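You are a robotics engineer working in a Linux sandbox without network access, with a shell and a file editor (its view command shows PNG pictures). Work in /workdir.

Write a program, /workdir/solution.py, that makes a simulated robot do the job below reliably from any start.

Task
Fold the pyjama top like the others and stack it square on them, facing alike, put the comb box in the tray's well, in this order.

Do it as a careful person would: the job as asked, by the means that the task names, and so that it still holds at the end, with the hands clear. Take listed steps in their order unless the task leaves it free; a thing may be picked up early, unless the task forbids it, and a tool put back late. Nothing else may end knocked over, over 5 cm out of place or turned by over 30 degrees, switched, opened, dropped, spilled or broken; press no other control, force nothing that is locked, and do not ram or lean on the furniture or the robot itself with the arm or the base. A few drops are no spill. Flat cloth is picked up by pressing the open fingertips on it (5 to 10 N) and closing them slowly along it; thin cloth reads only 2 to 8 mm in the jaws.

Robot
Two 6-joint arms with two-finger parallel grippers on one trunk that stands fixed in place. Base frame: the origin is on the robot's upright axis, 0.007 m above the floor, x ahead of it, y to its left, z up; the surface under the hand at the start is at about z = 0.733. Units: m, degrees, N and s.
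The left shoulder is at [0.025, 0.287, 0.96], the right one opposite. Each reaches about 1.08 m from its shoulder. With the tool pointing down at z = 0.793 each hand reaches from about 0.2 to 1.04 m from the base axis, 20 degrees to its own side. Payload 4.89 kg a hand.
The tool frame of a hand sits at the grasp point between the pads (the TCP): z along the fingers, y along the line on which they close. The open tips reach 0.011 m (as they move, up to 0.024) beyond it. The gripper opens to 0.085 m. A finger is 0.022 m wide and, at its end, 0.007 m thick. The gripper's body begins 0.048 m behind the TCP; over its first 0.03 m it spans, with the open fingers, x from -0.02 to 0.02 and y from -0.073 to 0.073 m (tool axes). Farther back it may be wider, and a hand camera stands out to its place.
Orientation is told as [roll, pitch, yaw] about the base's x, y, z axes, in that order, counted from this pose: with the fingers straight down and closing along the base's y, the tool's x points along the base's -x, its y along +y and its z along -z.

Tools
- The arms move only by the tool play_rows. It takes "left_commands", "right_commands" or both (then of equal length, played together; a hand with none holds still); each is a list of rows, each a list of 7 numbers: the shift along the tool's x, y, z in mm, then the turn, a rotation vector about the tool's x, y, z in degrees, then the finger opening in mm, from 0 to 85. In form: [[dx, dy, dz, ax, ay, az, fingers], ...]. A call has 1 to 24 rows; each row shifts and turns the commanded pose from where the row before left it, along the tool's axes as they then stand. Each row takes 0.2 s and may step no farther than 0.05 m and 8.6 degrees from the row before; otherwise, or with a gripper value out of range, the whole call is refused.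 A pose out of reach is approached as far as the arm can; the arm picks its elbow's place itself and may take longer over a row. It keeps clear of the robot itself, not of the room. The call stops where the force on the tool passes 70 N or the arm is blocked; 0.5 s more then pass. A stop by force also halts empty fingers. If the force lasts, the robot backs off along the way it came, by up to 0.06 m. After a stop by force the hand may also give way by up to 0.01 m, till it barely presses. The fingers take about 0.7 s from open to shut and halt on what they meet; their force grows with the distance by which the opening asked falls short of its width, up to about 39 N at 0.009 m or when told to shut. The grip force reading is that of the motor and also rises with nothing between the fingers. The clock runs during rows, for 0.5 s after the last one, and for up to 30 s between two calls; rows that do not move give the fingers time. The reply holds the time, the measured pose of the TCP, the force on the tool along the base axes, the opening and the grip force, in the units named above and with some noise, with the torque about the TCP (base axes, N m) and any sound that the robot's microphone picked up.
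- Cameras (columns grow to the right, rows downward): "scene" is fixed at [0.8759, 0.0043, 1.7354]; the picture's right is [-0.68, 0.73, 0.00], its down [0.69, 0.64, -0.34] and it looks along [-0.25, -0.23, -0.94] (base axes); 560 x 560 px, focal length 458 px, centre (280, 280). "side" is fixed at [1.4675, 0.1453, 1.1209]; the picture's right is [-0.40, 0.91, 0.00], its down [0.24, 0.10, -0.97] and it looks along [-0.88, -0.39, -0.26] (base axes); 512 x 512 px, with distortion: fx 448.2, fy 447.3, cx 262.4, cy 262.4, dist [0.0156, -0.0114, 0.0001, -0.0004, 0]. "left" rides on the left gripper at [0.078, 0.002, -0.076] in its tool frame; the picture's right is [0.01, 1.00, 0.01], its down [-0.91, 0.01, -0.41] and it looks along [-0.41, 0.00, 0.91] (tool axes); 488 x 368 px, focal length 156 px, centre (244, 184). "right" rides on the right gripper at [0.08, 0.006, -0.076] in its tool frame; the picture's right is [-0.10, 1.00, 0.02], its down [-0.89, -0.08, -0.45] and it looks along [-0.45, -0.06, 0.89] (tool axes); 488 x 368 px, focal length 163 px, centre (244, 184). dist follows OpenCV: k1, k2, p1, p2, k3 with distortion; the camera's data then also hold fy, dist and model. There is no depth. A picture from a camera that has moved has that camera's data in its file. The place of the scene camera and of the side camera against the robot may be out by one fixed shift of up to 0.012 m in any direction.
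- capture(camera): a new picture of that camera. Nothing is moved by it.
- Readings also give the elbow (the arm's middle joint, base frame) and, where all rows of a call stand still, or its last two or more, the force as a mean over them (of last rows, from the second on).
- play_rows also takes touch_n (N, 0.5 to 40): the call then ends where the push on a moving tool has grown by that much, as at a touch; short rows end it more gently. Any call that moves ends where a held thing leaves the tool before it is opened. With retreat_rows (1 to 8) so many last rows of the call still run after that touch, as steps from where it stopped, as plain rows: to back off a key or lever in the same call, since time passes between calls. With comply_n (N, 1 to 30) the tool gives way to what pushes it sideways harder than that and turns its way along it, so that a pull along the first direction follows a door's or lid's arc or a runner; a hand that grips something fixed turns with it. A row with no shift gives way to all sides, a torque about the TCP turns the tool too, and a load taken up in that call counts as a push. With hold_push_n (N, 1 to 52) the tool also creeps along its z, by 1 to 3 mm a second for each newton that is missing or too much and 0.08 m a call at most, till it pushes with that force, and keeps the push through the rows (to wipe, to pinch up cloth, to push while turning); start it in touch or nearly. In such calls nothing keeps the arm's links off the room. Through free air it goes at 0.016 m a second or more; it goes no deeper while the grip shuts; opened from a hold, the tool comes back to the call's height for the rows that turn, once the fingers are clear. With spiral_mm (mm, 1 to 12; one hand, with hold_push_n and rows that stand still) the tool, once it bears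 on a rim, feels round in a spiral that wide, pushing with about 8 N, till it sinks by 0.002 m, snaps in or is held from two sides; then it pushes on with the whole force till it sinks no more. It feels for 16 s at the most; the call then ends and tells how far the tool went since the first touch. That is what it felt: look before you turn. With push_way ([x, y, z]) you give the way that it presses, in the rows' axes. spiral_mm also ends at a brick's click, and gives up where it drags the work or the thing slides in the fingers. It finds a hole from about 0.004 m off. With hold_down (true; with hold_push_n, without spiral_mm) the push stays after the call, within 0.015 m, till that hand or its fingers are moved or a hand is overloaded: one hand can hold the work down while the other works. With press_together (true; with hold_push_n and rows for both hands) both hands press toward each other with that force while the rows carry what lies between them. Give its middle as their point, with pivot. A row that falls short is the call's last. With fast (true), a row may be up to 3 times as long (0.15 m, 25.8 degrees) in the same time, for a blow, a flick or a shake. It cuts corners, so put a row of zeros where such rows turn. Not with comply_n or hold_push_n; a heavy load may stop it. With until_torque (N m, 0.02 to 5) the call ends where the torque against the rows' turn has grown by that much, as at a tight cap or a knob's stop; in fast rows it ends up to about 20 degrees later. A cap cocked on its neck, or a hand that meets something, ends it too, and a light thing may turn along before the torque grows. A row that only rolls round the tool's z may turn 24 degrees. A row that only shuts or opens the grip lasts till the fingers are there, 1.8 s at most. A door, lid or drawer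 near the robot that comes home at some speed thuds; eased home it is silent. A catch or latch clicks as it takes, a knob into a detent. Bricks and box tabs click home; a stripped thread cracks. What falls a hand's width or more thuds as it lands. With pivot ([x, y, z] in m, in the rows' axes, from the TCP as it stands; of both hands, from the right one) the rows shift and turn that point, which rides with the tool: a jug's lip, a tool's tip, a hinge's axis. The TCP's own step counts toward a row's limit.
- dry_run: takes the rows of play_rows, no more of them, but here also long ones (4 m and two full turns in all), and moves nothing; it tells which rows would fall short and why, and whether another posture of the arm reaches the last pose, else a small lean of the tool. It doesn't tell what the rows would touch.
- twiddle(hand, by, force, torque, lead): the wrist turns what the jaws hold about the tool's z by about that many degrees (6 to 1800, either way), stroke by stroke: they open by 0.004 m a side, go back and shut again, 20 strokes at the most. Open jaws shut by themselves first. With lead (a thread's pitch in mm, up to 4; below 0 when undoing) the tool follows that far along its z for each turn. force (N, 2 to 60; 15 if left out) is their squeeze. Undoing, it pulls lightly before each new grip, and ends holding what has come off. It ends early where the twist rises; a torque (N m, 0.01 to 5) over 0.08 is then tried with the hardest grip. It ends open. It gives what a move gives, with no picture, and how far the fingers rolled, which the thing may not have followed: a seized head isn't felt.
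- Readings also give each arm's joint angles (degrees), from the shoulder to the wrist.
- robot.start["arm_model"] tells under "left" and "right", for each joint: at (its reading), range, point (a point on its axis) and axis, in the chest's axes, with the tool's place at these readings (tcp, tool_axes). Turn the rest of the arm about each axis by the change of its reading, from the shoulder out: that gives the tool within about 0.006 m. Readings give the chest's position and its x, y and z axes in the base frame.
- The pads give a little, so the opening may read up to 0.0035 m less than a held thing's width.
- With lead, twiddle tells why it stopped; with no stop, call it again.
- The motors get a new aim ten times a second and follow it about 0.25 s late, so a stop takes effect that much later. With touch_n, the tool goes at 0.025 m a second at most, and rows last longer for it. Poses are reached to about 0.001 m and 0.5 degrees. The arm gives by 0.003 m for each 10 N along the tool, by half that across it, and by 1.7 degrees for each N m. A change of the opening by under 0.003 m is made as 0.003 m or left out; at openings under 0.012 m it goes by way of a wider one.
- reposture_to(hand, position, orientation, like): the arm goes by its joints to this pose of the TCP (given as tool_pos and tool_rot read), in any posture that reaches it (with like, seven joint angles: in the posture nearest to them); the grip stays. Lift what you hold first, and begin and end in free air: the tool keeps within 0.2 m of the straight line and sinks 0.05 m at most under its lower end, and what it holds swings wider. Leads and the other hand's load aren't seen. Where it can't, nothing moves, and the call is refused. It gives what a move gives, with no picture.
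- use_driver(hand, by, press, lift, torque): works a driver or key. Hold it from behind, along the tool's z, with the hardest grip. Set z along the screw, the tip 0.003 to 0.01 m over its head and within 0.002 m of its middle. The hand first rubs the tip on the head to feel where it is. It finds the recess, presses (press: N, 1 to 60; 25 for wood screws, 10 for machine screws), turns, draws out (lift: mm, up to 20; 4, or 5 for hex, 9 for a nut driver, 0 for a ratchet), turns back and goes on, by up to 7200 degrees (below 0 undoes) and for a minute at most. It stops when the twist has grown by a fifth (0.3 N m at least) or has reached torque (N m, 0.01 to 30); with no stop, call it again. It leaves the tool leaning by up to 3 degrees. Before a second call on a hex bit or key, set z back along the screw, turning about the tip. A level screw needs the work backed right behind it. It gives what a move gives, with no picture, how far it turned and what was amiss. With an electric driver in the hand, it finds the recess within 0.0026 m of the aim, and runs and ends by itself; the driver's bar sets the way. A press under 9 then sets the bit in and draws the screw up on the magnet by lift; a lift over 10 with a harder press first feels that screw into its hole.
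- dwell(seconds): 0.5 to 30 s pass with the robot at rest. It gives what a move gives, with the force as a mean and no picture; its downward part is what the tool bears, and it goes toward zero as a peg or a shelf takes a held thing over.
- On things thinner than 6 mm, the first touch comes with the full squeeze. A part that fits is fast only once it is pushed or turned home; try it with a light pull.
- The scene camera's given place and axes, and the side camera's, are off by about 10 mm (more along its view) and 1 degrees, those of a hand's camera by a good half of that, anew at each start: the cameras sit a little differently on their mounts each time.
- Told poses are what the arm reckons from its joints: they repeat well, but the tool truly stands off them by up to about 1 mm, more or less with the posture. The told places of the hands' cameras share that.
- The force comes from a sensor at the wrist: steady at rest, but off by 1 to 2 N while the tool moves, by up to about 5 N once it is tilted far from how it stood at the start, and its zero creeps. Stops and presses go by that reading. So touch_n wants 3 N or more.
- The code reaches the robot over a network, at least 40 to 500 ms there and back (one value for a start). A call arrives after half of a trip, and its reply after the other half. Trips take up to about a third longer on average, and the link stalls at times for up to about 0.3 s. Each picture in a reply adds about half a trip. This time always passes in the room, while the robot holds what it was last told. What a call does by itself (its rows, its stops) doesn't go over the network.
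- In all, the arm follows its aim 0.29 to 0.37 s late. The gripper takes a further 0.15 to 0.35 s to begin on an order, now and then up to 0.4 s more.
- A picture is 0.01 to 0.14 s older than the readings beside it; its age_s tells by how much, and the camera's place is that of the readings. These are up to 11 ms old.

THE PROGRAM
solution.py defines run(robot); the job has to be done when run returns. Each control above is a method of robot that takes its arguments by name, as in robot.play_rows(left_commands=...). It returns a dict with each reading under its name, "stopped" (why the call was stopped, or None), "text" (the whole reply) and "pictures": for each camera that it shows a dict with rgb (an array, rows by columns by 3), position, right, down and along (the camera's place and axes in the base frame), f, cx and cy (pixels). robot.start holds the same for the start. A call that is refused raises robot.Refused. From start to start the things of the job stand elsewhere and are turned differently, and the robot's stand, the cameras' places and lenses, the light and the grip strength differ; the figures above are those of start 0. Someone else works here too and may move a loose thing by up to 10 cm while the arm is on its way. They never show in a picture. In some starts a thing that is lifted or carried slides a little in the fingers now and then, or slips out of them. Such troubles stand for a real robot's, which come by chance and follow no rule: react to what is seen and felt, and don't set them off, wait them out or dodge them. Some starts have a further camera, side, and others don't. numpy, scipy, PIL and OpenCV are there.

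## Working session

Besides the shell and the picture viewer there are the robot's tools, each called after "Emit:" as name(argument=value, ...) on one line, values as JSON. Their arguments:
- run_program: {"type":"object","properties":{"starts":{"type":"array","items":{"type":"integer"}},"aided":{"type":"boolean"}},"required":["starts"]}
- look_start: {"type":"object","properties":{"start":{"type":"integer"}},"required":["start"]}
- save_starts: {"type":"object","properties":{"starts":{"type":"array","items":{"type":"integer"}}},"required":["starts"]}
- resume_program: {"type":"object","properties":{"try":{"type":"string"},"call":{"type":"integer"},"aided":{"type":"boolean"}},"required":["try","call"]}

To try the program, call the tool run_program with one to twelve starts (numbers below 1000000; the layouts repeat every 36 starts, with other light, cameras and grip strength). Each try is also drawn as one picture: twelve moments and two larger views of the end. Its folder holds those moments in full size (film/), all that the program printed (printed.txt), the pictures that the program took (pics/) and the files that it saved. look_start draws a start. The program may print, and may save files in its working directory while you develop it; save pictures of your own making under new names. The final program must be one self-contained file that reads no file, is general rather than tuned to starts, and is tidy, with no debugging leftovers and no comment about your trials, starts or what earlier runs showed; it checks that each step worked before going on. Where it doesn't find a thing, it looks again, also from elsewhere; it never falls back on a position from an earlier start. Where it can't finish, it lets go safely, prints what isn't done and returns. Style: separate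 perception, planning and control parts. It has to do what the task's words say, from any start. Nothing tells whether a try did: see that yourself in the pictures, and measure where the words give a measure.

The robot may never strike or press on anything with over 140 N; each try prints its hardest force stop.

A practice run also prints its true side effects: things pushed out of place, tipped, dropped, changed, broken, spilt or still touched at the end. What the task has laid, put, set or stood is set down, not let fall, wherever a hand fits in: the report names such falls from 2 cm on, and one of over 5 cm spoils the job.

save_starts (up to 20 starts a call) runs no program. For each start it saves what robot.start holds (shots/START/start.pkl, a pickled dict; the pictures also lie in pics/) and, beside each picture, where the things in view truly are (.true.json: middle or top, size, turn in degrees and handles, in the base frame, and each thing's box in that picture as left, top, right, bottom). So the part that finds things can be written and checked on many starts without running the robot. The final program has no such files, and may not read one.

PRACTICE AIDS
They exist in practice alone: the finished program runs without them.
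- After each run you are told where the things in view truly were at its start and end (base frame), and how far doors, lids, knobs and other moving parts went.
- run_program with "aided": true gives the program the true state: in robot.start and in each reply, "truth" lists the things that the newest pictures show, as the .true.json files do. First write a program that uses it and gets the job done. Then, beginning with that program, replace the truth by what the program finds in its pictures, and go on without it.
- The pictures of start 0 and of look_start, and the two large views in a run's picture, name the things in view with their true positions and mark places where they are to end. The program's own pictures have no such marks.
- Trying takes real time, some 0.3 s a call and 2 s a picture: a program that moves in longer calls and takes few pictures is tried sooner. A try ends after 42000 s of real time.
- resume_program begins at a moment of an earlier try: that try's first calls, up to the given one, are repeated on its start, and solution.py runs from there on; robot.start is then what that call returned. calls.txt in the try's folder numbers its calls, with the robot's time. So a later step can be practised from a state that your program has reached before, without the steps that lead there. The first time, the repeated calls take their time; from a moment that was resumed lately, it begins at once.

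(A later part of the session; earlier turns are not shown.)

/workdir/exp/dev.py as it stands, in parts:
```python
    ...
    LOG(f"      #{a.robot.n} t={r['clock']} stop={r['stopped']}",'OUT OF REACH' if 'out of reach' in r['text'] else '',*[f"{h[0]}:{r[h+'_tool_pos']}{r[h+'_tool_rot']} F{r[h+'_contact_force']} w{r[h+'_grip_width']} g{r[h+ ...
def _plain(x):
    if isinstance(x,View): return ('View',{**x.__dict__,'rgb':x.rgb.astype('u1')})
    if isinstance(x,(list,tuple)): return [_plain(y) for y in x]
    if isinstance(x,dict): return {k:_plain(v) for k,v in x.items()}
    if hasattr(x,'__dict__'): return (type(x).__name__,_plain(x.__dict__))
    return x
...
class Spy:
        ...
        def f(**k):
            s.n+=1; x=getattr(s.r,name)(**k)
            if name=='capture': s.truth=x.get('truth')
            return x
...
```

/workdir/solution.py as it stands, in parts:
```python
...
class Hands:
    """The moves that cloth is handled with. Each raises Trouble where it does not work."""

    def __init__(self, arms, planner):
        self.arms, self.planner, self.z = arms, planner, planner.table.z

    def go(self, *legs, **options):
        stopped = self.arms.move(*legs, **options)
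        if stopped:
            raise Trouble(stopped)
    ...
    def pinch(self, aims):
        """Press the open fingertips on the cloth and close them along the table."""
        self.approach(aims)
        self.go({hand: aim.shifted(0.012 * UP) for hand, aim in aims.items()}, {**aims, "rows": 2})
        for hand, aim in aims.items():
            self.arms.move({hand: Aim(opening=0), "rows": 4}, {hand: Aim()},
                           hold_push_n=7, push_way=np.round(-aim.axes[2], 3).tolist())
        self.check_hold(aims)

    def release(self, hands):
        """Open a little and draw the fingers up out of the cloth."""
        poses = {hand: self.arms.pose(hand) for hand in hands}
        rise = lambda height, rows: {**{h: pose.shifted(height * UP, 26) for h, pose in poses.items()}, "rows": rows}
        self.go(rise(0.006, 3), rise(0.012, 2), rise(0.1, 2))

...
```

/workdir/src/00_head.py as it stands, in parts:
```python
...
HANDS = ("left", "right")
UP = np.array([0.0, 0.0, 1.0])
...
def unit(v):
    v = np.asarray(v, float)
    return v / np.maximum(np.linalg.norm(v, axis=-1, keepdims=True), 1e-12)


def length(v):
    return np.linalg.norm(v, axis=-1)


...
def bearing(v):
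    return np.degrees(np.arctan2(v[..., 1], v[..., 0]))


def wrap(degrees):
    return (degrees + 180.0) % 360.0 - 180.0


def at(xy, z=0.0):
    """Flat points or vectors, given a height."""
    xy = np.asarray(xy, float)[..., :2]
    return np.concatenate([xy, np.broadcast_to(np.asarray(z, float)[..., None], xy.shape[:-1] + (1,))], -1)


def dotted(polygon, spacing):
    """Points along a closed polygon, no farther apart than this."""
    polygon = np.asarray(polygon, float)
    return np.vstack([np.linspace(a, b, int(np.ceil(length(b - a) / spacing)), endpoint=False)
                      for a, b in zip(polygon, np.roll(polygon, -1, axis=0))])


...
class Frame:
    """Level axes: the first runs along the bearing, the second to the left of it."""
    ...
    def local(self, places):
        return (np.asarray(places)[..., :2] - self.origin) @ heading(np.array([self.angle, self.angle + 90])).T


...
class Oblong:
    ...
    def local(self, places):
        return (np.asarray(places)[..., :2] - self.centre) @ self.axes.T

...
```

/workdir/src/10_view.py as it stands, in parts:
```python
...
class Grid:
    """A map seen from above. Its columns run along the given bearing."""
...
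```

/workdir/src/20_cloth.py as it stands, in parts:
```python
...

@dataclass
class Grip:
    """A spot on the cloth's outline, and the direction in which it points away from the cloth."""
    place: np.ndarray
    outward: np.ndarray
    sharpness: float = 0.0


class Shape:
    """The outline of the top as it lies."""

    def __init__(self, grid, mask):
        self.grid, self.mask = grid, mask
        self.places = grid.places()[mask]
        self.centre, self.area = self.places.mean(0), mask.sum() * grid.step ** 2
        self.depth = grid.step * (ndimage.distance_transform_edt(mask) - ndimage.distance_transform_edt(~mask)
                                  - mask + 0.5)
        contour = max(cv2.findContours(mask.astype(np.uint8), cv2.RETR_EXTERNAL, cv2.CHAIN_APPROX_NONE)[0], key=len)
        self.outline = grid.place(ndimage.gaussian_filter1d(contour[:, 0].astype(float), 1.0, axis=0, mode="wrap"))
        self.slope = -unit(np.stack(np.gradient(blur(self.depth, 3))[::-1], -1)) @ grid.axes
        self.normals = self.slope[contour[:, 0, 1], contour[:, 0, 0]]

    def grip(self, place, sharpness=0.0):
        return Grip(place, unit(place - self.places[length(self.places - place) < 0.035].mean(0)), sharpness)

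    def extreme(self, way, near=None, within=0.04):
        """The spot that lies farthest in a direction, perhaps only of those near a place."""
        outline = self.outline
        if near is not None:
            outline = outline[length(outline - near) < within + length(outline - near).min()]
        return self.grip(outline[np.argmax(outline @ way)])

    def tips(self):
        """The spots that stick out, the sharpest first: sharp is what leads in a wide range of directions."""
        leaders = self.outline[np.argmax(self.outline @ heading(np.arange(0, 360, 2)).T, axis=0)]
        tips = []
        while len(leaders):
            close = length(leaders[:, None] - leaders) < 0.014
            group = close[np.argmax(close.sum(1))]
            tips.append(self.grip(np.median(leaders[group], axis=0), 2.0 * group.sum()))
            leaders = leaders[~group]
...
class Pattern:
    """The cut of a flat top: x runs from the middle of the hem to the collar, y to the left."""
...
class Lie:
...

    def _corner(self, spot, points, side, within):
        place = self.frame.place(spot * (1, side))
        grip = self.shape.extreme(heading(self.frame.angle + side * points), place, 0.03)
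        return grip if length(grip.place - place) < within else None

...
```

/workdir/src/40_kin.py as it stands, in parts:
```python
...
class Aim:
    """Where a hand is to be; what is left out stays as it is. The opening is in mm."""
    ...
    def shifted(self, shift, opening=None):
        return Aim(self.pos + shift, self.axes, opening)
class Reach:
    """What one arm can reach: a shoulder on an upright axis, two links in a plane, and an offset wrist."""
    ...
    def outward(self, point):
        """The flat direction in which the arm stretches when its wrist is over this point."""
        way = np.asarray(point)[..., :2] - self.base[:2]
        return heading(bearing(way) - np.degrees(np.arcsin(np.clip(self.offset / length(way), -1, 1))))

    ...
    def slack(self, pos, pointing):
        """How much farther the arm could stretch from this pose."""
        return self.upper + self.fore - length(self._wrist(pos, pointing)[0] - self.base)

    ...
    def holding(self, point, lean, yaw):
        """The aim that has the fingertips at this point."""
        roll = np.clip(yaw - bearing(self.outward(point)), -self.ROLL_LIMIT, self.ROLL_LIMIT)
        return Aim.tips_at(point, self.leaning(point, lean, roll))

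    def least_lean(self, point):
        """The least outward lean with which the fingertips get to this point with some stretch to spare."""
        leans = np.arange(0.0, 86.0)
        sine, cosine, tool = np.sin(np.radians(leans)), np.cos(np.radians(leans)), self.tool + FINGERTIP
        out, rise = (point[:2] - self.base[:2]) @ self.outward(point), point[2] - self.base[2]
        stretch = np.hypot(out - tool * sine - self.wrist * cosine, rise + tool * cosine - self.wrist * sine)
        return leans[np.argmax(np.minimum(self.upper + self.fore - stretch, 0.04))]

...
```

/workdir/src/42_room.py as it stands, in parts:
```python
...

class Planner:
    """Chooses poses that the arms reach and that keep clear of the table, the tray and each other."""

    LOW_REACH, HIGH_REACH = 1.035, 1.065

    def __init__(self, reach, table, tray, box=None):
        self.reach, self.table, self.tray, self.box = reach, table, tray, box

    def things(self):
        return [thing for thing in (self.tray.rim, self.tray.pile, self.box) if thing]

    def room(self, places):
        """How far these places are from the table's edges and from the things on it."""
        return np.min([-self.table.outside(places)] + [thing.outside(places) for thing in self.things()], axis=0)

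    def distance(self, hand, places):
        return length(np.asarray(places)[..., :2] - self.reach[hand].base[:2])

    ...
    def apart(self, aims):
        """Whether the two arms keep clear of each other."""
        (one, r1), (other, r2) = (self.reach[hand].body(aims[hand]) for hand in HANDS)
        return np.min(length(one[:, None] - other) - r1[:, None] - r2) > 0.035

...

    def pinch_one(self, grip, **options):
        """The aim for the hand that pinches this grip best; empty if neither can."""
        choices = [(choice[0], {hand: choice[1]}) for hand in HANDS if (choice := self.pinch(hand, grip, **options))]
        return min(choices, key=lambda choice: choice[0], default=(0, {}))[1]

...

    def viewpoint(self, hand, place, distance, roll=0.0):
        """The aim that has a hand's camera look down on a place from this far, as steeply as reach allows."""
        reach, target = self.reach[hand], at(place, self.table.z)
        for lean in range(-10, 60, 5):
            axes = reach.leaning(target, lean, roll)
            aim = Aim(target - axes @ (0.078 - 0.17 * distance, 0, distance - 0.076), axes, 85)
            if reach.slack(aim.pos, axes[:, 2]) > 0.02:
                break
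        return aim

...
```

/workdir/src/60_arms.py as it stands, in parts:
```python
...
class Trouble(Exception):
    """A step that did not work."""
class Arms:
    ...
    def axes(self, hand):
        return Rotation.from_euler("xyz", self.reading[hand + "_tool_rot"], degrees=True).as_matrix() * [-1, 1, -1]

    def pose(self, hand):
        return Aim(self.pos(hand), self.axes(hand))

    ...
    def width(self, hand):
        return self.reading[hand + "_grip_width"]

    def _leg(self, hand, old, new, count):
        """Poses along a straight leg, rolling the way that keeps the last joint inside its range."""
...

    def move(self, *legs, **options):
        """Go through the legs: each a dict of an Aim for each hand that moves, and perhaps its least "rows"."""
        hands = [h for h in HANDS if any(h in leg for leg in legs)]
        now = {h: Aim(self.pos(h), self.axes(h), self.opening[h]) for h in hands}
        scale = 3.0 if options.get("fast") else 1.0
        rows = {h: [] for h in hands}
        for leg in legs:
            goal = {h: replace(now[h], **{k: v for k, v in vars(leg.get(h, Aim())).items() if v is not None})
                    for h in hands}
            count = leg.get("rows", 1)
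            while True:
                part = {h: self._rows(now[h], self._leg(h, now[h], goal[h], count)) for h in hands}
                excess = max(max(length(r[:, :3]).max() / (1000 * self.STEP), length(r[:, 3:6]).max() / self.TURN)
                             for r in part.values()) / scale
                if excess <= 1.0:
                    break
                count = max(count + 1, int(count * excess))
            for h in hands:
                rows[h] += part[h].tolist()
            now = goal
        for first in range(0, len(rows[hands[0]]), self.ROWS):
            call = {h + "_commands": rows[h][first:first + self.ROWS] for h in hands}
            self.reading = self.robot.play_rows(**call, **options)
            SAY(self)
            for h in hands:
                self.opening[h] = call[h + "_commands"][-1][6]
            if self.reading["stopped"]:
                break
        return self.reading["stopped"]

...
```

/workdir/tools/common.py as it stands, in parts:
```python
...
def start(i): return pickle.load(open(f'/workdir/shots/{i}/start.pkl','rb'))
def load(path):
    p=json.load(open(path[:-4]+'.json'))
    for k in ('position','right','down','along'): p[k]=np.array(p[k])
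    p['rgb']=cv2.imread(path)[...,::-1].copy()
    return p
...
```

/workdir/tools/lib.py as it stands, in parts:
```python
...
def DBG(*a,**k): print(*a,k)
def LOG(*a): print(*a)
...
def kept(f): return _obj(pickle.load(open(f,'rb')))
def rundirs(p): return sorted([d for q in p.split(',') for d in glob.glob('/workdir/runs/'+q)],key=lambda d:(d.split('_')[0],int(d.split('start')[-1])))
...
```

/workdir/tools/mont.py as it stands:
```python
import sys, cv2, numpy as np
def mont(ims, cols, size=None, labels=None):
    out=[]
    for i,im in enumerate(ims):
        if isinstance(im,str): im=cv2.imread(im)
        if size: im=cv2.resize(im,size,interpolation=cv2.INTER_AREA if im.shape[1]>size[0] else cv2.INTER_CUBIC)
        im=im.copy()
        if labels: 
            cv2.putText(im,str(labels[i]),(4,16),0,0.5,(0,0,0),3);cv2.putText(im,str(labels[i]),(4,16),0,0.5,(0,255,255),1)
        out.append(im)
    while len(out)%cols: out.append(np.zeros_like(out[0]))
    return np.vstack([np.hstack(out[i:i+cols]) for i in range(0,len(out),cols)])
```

View /workdir/view/a.png

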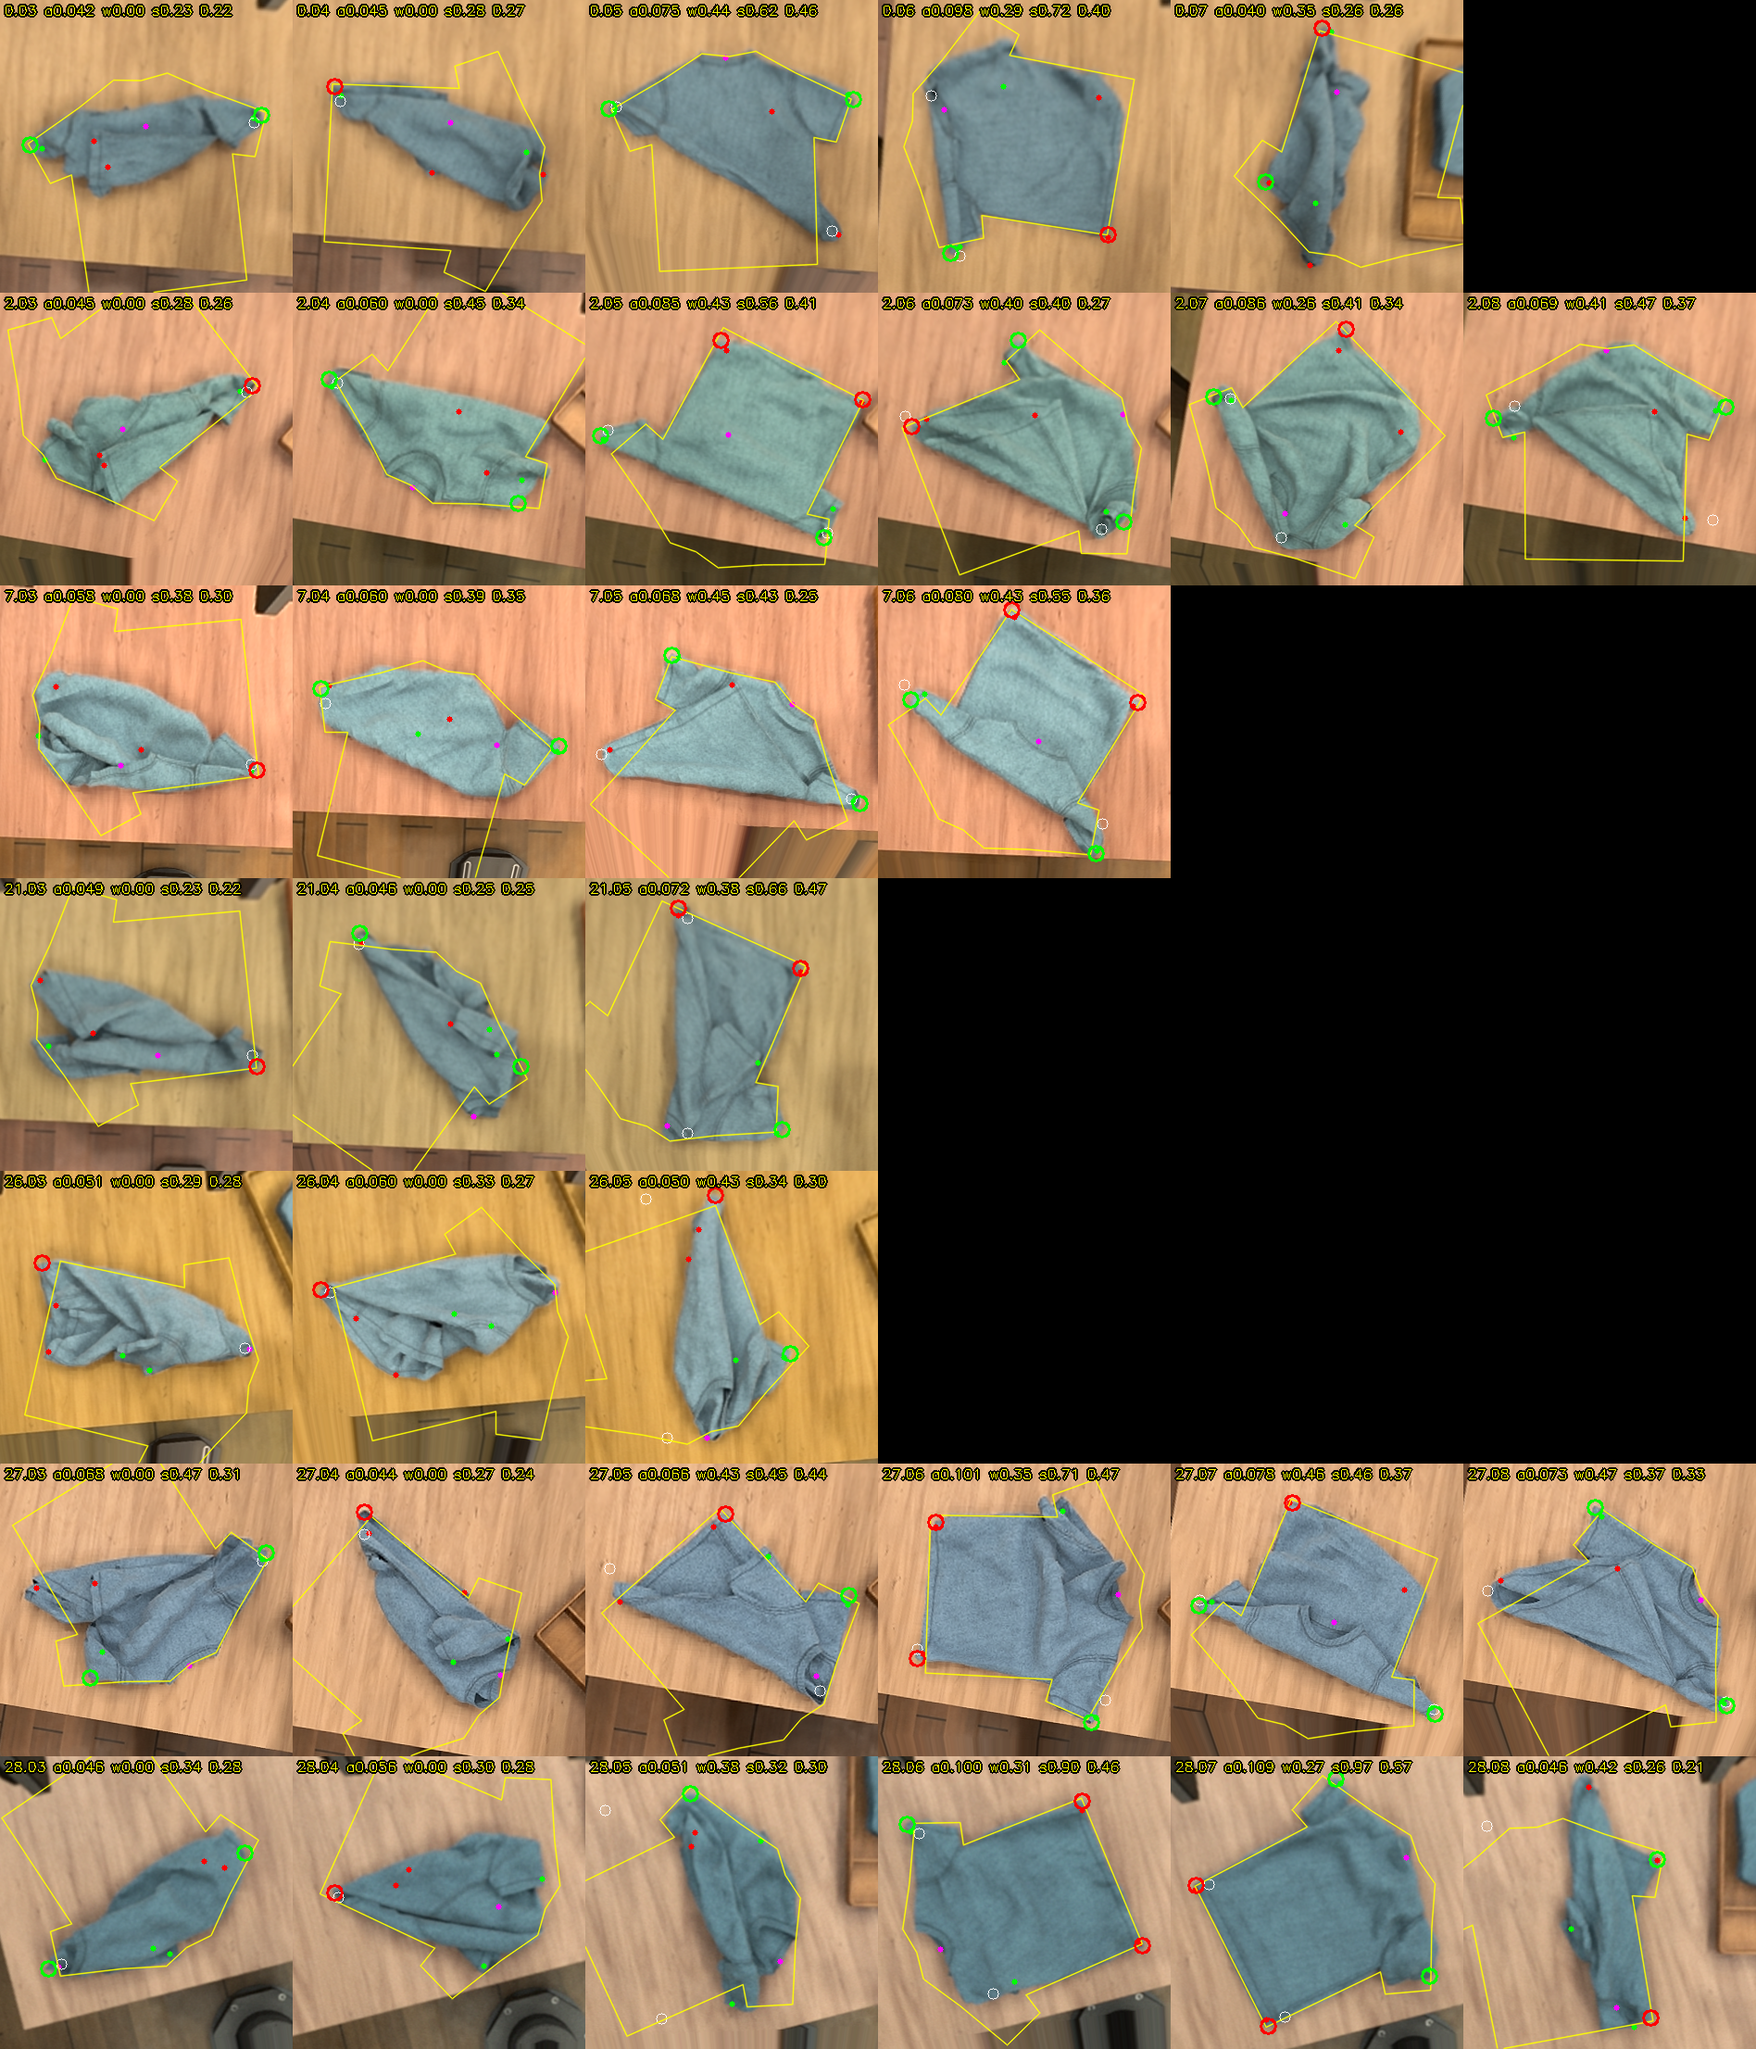

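```bash
cd /workdir; python3 - <<'E'
s=open('src/20_cloth.py').read()
a=s.index('    def _corner(')
s=s[:a]+'''    def corner(self, spot):
        """The grip at a corner of the pattern, if one shows near where it should be."""
        place = self.frame.place(spot)
        way = unit(place - self.frame.place((0.19, 0.0)))
        tips = [tip for tip in self.shape.tips() if tip.sharpness > 50 and length(tip.place - place) < 0.075]
        if tips:
            return min(tips, key=lambda tip: length(tip.place - place))
        grip = self.shape.extreme(way, place, 0.03)
        return grip if length(grip.place - place) < 0.04 else None
'''
open('src/20_cloth.py','w').write(s)

s=open('src/42_room.py').read()
s=s.replace('''        return np.min(length(one[:, None] - other) - r1[:, None] - r2) > 0.035''','''        return np.min(length(one[:, None] - other) - r1[:, None] - r2) > 0.027''')
a=s.index('    def pinch_one'); b=s.index('    def viewpoint')
s=s[:a]+'''    def pinches(self, grips, **options):
        """The aims with which the hands pinch their grips at once; empty if they cannot."""
        choices = {hand: self.pinch(hand, grip, **options) for hand, grip in grips.items()}
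        if not all(choices.values()):
            return {}
        aims = {hand: aim for hand, (_, aim) in choices.items()}
        return aims if self.passable([aims, {hand: self.above(hand, aim) for hand, aim in aims.items()}]) else {}

    def above(self, hand, aim, height=0.09):
        """The pose from which to come down on an aim: straight over it, or as little nearer as reach needs."""
        reach = self.reach[hand]
        short = max(0.0, 0.012 - reach.slack(aim.pos + height * UP, aim.axes[:, 2]))
        return aim.shifted(at(-1.3 * short * reach.outward(aim.pos), height), aim.opening)

    def passable(self, legs):
        return (all(self.reach[hand].slack(aim.pos, aim.axes[:, 2]) > 0.005 for leg in legs for hand, aim in leg.items())
                and all(self.apart(leg) for leg in legs[::-2] if len(leg) == 2))

    def route(self, holds, lean=0.0, step=0.044):
        """The legs that carry cloth through these holds. The hands lean outward by at least this, more when high."""
        dense = [holds[0]]
        for old, new in zip(holds, holds[1:]):
            far = max(length(new.tips(hand) - old.tips(hand)) for hand in old.hands)
            dense += [old.toward(new, part) for part in np.linspace(0, 1, 2 + int(far / step))[1:]]
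        legs = [{} for _ in dense]
        for hand in holds[0].hands:
            reach, steps = self.reach[hand], np.arange(len(dense))
            leans = [max(reach.least_lean(hold.tips(hand)), min(50.0, lean + 110 * hold.height)) for hold in dense]
            leans = np.max(leans - 140 * step * np.abs(steps[:, None] - steps), axis=1)
            for leg, hold, wanted in zip(legs, dense, leans):
                leg[hand] = reach.holding(hold.tips(hand), min(wanted, 40 + 300 * hold.height), hold.yaw(hand))
        return legs

    def lay(self, hold, drape, angles):
        """The cost of the best place to lay hanging cloth, the holds on the way down to it, and the hands' lean."""
        origins = Grid(self.table.centre, self.table.size, 0.012, self.table.angle).places().reshape(-1, 2)
        origins = origins[(self.room(origins) > 0.03) & (length(origins) < 1.12)][:, None]
        outline, choices = dotted(drape.outline, 0.07), []
        runs = np.linspace(drape.depth + 0.03, drape.depth - 0.12, 11)
        for angle in angles:
            frame = Frame(origins, angle)
            for hand in hold.hands:
                end = frame.place([hold.spot(hand)])[:, 0]
                frame = Frame(frame.origin[(self.room(end) > 0.03) & (self.distance(hand, end) < self.LOW_REACH)], angle)
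            within = np.all([self.distance(hand, frame.place(hold.spot(hand) + np.outer(runs, (1, 0)))) < self.HIGH_REACH
                             for hand in hold.hands], axis=0)
            run = np.where(within.any(1), runs[within.argmax(1)], 0.0)
            cost = np.exp((0.012 - self.room(frame.place(outline))).clip(None, 0.2) / 0.012).sum(1)
            cost += ((runs[0] - run) / 0.07) ** 2 + 0.3 * self.distance("left", frame.place([(0.2, 0)]))[:, 0]
            for hand, spot, reach, weight in drape.next_grips:
                cost += weight * np.logaddexp(0, (self.distance(hand, frame.place([spot]))[:, 0] - reach) / 0.03)
            choices += [(cost[i], run[i], Frame(frame.origin[i, 0], angle)) for i in np.argsort(cost)[:12:5]]
        for (cost, run, frame), lean in product(sorted(choices, key=lambda choice: choice[0]), (0.0, 32.0)):
            way = [replace(hold, frame=Frame(frame.place((ahead, 0.0)), frame.angle), height=height) for ahead, height in
                   ((run, drape.depth + 0.04), (run - 0.05, drape.depth - 0.03), (0.13, 0.11), (0.015, 0.035), (0, 0.015))]
            if self.passable(self.route(way, lean, 0.1)):
                return cost, way, lean
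        return np.inf, [], 0.0

'''+s[b:]
s=s.replace('class Planner:','''@dataclass
class Hold:
    """Where one or two hands hold the cloth: side by side on a frame's second axis, over a level at height z."""
    frame: Frame
    width: float
    z: float
    height: float
    twists: dict

    @classmethod
    def of(cls, aims, reach, z):
        tips = np.array([aims[hand].tips for hand in HANDS if hand in aims])
        angle = wrap(bearing(tips[0] - tips[-1]) - 90) if len(tips) == 2 else 0.0
        return cls(Frame(tips.mean(0)[:2], angle), length(tips[0] - tips[-1]), z, tips.mean(0)[2] - z,
                   {hand: reach[hand].yaw(aim) - angle for hand, aim in aims.items()})

    @property
    def hands(self):
        return list(self.twists)

    def spot(self, hand):
        return np.array([0.0, self.width / 2 if hand == "left" else -self.width / 2])

    def tips(self, hand):
        return at(self.frame.place(self.spot(hand)), self.z + self.height)

    def yaw(self, hand):
        return self.twists[hand] + (self.frame.angle if self.width else 0.0)

    def toward(self, other, part):
        mix = lambda a, b: a + (b - a) * part
        return Hold(Frame(mix(self.frame.origin, other.frame.origin), mix(self.frame.angle, other.frame.angle)),
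                    mix(self.width, other.width), mix(self.z, other.z), mix(self.height, other.height),
                    {hand: mix(twist, other.twists[hand]) for hand, twist in self.twists.items()})


@dataclass
class Drape:
    """How held cloth will lie in its hold's frame, and which spots are to be in reach then: (hand, spot, reach, weight)."""
    outline: np.ndarray
    next_grips: tuple = ()

    @property
    def depth(self):
        return np.max(self.outline, axis=0)[0]


class Planner:''').replace('1.035, 1.065','1.04, 1.068')
open('src/42_room.py','w').write(s)
E
cat > src/44_spread.py <<'E'


# =====================================================================================
# Planning: from a heap to a flat top, face down
# =====================================================================================

@dataclass
class Hanging:
    """One go at spreading the top: pinch with these aims, let it hang, lay it out."""
    name: str
    aims: dict
    drape: Drape = None
    twists: dict = None

    def drape_for(self, width):
        """How the top will lie; where that is unknown, a guess from how far apart the hands come."""
        depth = 0.28 if width > 0.38 else 0.36
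        guess = [(0, width / 2), (depth / 2, 0.19), (depth, 0.13), (depth, -0.13), (depth / 2, -0.19), (0, -width / 2)]
        return self.drape or Drape(guess, [("right", (0.25, -0.1), 1.0, 0.5), ("right", (0, -width / 2), 0.95, 0.5)])

    @property
    def angles(self):
        return range(-90, 46, 5) if len(self.aims) == 2 else range(-150, -19, 10)


class Spreader:
    """Chooses where to take the top next. Hung by the corners of its hem it falls open; other holds lead to those."""

    ROPE = Drape([(0, 0), (0.25, 0.1), (0.4, 0.08), (0.45, 0), (0.4, -0.08), (0.25, -0.1)],
                 [("right", (0.43, 0), 0.85, 1.0), ("left", (0, 0), 0.87, 1.0)])
    LEGIBLE = 0.36

    def __init__(self, planner):
        self.planner = planner
        self.tried = []

    def rope(self, shape):
        """Hang the top from one of its tips."""
        tips = shape.tips()
        first = self.tried.count("rope") // 2 % max(len(tips), 1)
        for hand, tip in product(HANDS, tips[first:] + tips[:first]):
            if self.planner.room(tip.place) > 0.01 and (aims := self.planner.pinches({hand: tip})):
                return Hanging("rope", aims, self.ROPE)
        return None

    def _two_hands(self, name, shape, left, right, drape=None):
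        angle = wrap(bearing(left.place - right.place) - 90)
        aims = self.planner.pinches({"left": left, "right": right}) if abs(angle) < 115 else {}
        if not aims:
            return None
        hold = Hold.of(aims, self.planner.reach, self.planner.table.z)
        if hold.frame.local(shape.centre)[0] < 0 and drape:
            hold.twists = {hand: twist - np.clip(wrap(2 * twist), -90, 90) for hand, twist in hold.twists.items()}
        return Hanging(name, aims, drape, hold.twists)

    def by_tips(self, shape):
        """Take two sharp tips that lie far apart, but not the same sort of pair time after time."""
        worth = lambda a, b: length(a.place - b.place) + min(a.sharpness, b.sharpness, 80) / 800
        pairs = sorted(combinations(shape.tips(), 2), key=lambda pair: -worth(*pair))
        longest = length(pairs[0][0].place - pairs[0][1].place) if pairs else 0.0
        if self.tried[-1:] == ["tips"]:
            pairs = [pair for pair in pairs if length(pair[0].place - pair[1].place) < 0.85 * longest]
        for pair in pairs:
            for left, right in (pair, pair[::-1]):
                if length(left.place - right.place) > 0.22 and (hanging := self._two_hands("tips", shape, left, right)):
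                    return hanging
        return None

    def by_corners(self, lie, face_up):
        """Take the two known corners that lead soonest to a hold by the hem that lays the top face down."""
        hem, sleeve = ({side: corner * (1, side) for side in (1, -1)} for corner in (Pattern.HEM, Pattern.SLEEVE))
        for_right = {None: (1, -1), True: (1,), False: (-1,)}[face_up]
        choices = []
        for side in (1, -1):
            goes = 3.2 if side not in for_right else 0.2 if len(for_right) == 1 else 1.4
            for name, goes, spots in (("hem", goes, (hem[-side], hem[side])), ("sleeves", 2.8, (sleeve[-side], sleeve[side])),
                                      ("side", 2.0, (sleeve[side], hem[side])), ("side", 2.0, (hem[side], sleeve[side]))):
                grips = [lie.corner(spot) for spot in spots]
                if not all(grips) or length(grips[0].place - grips[1].place) < 0.17:
                    continue
                frame = Frame((spots[0] + spots[1]) / 2, bearing(spots[0] - spots[1]) - 90)
                laid = lambda spot: np.abs(frame.local(spot)) * (1, 0) + frame.local(spot) * (0, 1) - (0.01, 0)
                wanted = ([("left", laid(spot), 1.0, 0.3) for spot in sleeve.values()] if name == "hem" else
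                          [("right", laid(hem[corner]), 0.98, 1 / len(for_right) ** 2) for corner in for_right])
                drape = Drape(cv2.convexHull(laid(Pattern.OUTLINE).astype(np.float32))[:, 0], wanted)
                if hanging := self._two_hands(name, lie.shape, *grips, drape):
                    hold = Hold(frame, length(spots[0] - spots[1]) - 0.02, self.planner.table.z, 0.0, hanging.twists)
                    cost = self.planner.lay(hold, drape, hanging.angles[::2])[0]
                    DBG(name, side, goes, cost)
                    choices.append((goes + 0.8 * np.log1p(cost) + 0.5 * self.tried[-3:].count(name), hanging))
        cost, hanging = min(choices, key=lambda choice: choice[0], default=(np.inf, None))
        return hanging if np.isfinite(cost) else None

    def choose(self, lie, face_up):
        hanging = self.by_corners(lie, face_up) if lie.score > self.LEGIBLE else None
        if not hanging and lie.shape.area > 0.038 and self.tried[-3:] != ["tips"] * 3:
            hanging = self.by_tips(lie.shape)
        hanging = hanging or self.rope(lie.shape)
        self.tried.append(hanging.name if hanging else "nothing")
        return hanging
E
cat > src/64_skills.py <<'E'


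# =====================================================================================
# Control: handling cloth
# =====================================================================================

class Hands:
    """The moves that cloth is handled with. Each raises Trouble where it does not work."""

    def __init__(self, arms, planner):
        self.arms, self.planner, self.z = arms, planner, planner.table.z

    def go(self, *legs, **options):
        stopped = self.arms.move(*legs, **options)
        if stopped:
            raise Trouble(stopped)

    def holds_cloth(self, hand):
        return 0.0004 < self.arms.width(hand) < 0.02

    def carry(self, holds, lean=0.0, brisk=False):
        self.go(*self.planner.route(holds, lean, 0.08 if brisk else 0.044)[1:], fast=brisk)
        if not all(map(self.holds_cloth, holds[0].hands)):
            raise Trouble("the cloth slipped out")

    def hold(self, hands):
        return Hold.of({hand: self.arms.pose(hand) for hand in hands}, self.arms.reach, self.z)

    def fly(self, aims):
        """Bring these empty hands to their aims and any other out of the way, one after the other if they would meet."""
        leg = {hand: aims.get(hand) or self.planner.rest(hand) for hand in HANDS}
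        rest = {hand: self.planner.rest(hand) for hand in HANDS}
        ways = [[leg]] + [[{hand: goal[hand]}, leg] for goal in (leg, rest) for hand in HANDS] + [[rest, leg]]
        self.go(*next((way for way in ways if all(map(self.planner.apart, self.arms.preview(way)))), ways[-1]), fast=True)

    def pinch(self, aims):
        """Press the open fingertips on the cloth and close them along the table."""
        self.fly({hand: self.planner.above(hand, aim) for hand, aim in aims.items()})
        self.go({hand: aim.shifted(0.014 * UP) for hand, aim in aims.items()}, {**aims, "rows": 2})
        for hand, aim in aims.items():
            self.arms.move({hand: Aim(opening=0), "rows": 4}, {hand: Aim()},
                           hold_push_n=7, push_way=np.round(-aim.axes[2], 3).tolist())
            if not self.holds_cloth(hand):
                raise Trouble(f"the {hand} hand caught no cloth")

    def rise(self, hands, height, opening=None):
        return {hand: self.planner.above(hand, replace(self.arms.pose(hand), opening=opening), height) for hand in hands}

    def release(self, hands):
        """Open a little and draw the fingers up out of the cloth."""
        self.go(*[{**self.rise(hands, height, 26), "rows": rows} for height, rows in ((0.006, 3), (0.012, 2), (0.1, 2))])

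    def put_down(self):
        """After trouble: lower whatever cloth the hands hold onto the free part of the table, and let go."""
        hands = [hand for hand in HANDS if self.holds_cloth(hand)]
        if hands and (hold := self.hold(hands)).height > 0.04:
            places = Grid(hold.frame.origin, 0.5, 0.02).places().reshape(-1, 2)
            tips = {hand: places + hold.tips(hand)[:2] - hold.frame.origin for hand in hands}
            worth = np.min([np.minimum(self.planner.room(tips[hand]), 1.08 - self.planner.distance(hand, tips[hand]))
                            for hand in hands], axis=0) - 0.2 * length(places - hold.frame.origin)
            over = replace(hold, frame=Frame(places[np.argmax(worth)], hold.frame.angle))
            if len(hands) == 1:
                other = HANDS[hands == ["left"]]
                self.arms.move(self.rise([other], 0.06, 26), {other: self.planner.rest(other)}, fast=True)
            self.arms.move(*self.planner.route([hold, over, replace(over, height=0.05)])[1:])
        low = [hand for hand in HANDS if self.arms.opening[hand] < 20 or self.hold([hand]).height < 0.08]
        if low:
            self.arms.move({**self.rise(low, 0.008, 30), "rows": 4}, self.rise(low, 0.12))

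    def stretch(self, hold):
        """Draw the hands apart until the cloth between them is taut. Gives the width at which it is just straight."""
        wide = self.planner.route([replace(hold, width=max(0.48, hold.width + 0.01))])[0]
        self.arms.move(wide, touch_n=3.5)
        return self.hold(HANDS).width - 0.014

    def hang_and_lay(self, hanging):
        """Lift the top clear, shake it out, and lower it while drawing it back, so that it comes to lie stretched out."""
        self.pinch(hanging.aims)
        self.go(self.rise(hanging.aims, 0.07))
        low = self.hold(hanging.aims)
        hold = replace(low, width=max(low.width - 0.02, 0.0), twists=hanging.twists or low.twists)
        plan = lambda: self.planner.lay(hold, hanging.drape_for(hold.width), hanging.angles)[1:]
        way, lean = plan()
        if not way:
            raise Trouble("there is no room to lay the top")
        hold = replace(way[-1].toward(way[0], 0.3), height=0.5 if hold.width else 0.56)
        lift = [low, replace(low, height=0.2), replace(low.toward(hold, 0.4), height=0.42), hold]
        self.carry(lift, next((tilt for tilt in (0, 32) if self.planner.passable(self.planner.route(lift, tilt, 0.08))), 0), True)
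        poses = {hand: self.arms.pose(hand) for hand in hold.hands}
        self.go(*[{hand: pose.shifted(-drop * UP) for hand, pose in poses.items()} for drop in (0.09, 0) * 2], fast=True)
        if hold.width:
            hold = replace(hold, width=self.stretch(hold))
            way, lean = plan()
            if not way:
                raise Trouble("there is no room to lay the top")
        LOG('lay', hanging.name, way[-1], 'run', length(way[0].frame.origin - way[-1].frame.origin), 'top', way[0].height, lean)
        self.carry([hold, replace(way[0], height=way[0].height + 0.04)] + way, lean)
        self.release(hold.hands)
        return way[-1]
E
python3 - <<'E'
s=open('/workdir/src/60_arms.py').read()
s=s.replace('''    def move(self, *legs''','''    def preview(self, legs):
        """Some of the poses of both hands on their way through these legs."""
        now = {h: replace(self.pose(h), opening=0.0) for h in HANDS}
        for leg in legs:
            goal = {h: replace(leg.get(h, now[h]), opening=0.0) for h in HANDS}
            yield from (dict(zip(HANDS, aims)) for aims in zip(*(self._leg(h, now[h], goal[h], 6) for h in HANDS)))
            now = goal

    def move(self, *legs''')
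s=s.replace('''            if self.reading["stopped"]:
                break
        return self.reading["stopped"]''','''            if self.reading["stopped"] or "out of reach" in self.reading["text"]:
                return self.reading["stopped"] or "a pose was out of reach"
        return None''').replace('''and perhaps its least "rows"."""''','''and perhaps its least "rows".

        Gives the reason if the hands did not get to the end.
        """''')
open('/workdir/src/60_arms.py','w').write(s)
s=open('/workdir/exp/dev.py').read()
s=s.replace("def _plain","    if 'out of reach' in r['text']: LOG('      TEXT',[l for l in r['text'].split('\\n') if 'reach' in l])\ndef _plain")
open('/workdir/exp/dev.py','w').write(s)
E
cd tools; cat > c5.py <<'E'
from lib import *
PAT=Pattern()
s=pickle.load(open('/workdir/shots/0/start.pkl','rb'))
reach={h:Reach(s['arm_model'][h],np.array(s['chest position'])) for h in HANDS}
for d in rundirs(sys.argv[1]):
    S=kept(glob.glob(d+'/k*_survey.pkl')[0]); tab,tray=S['table'],S['tray']; P=Planner(reach,tab,tray)
    hold=Hold(Frame(np.zeros(2),0),.26,tab.z,0,{'left':45,'right':-45}); t=time.time()
    dr=Drape(cv2.convexHull((PAT.OUTLINE-(.01,0)).astype('f4'))[:,0],[('left',PAT.SLEEVE*(1,k),1.0,.3) for k in(1,-1)])
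    c,way,lean=P.lay(hold,dr,range(-90,46,5)); f=way[-1].frame
    print(d[-8:],round(tab.angle),'cost %.2f'%c,f.origin,f.angle,'run %.3f'%length(way[0].frame.origin-f.origin),lean,'room %.3f'%P.room(f.place(dotted(dr.outline,.02))).min(),'L collar,sleeves',P.distance('left',f.place([(.37,0),(.28,.21),(.28,-.21)])),'R',P.distance('right',f.place([(.37,0),(0,-.14),(.28,-.21)])),round(time.time()-t,1))
E
python3 c5.py '011*'
```

```text
1_start0 -4 cost 0.51 [0.684 0.235] -15 run 0.402 0.0 room 0.048 L collar,sleeves [1.02  0.95  0.958] R [1.129 0.784 0.921] 0.2
1_start2 -10 cost 2.27 [0.747 0.334] -25 run 0.342 0.0 room 0.022 L collar,sleeves [1.051 1.03  0.939] R [1.185 0.888 0.962] 0.2
1_start5 -13 cost 1.05 [0.678 0.121] -15 run 0.387 0.0 room 0.044 L collar,sleeves [1.052 0.958 1.013] R [1.073 0.71  0.876] 0.2
1_start6 0 cost 0.68 [0.713 0.348] -25 run 0.387 0.0 room 0.039 L collar,sleeves [1.014 0.995 0.902] R [1.162 0.874 0.938] 0.2
1_start7 -2 cost 0.48 [0.674 0.248] -15 run 0.402 0.0 room 0.043 L collar,sleeves [1.008 0.94  0.943] R [1.128 0.786 0.919] 0.2
1_start9 -2 cost 0.41 [0.677 0.253] -15 run 0.402 0.0 room 0.055 L collar,sleeves [1.009 0.942 0.943] R [1.133 0.792 0.923] 0.2
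_start21 -2 cost 0.69 [0.714 0.347] -25 run 0.387 0.0 room 0.041 L collar,sleeves [1.016 0.997 0.904] R [1.163 0.874 0.939] 0.2
_start26 5 cost 0.45 [0.684 0.38 ] -25 run 0.402 0.0 room 0.050 L collar,sleeves [0.979 0.967 0.862] R [1.155 0.878 0.929] 0.2
_start27 -10 cost 2.33 [0.746 0.346] -25 run 0.342 0.0 room 0.021 L collar,sleeves [1.047 1.029 0.933] R [1.19  0.895 0.966] 0.2
_start28 15 cost 0.26 [0.626 0.577] -45 run 0.402 0.0 room 0.062 L collar,sleeves [0.835 0.919 0.644] R [1.108 1.013 0.896] 0.2
```

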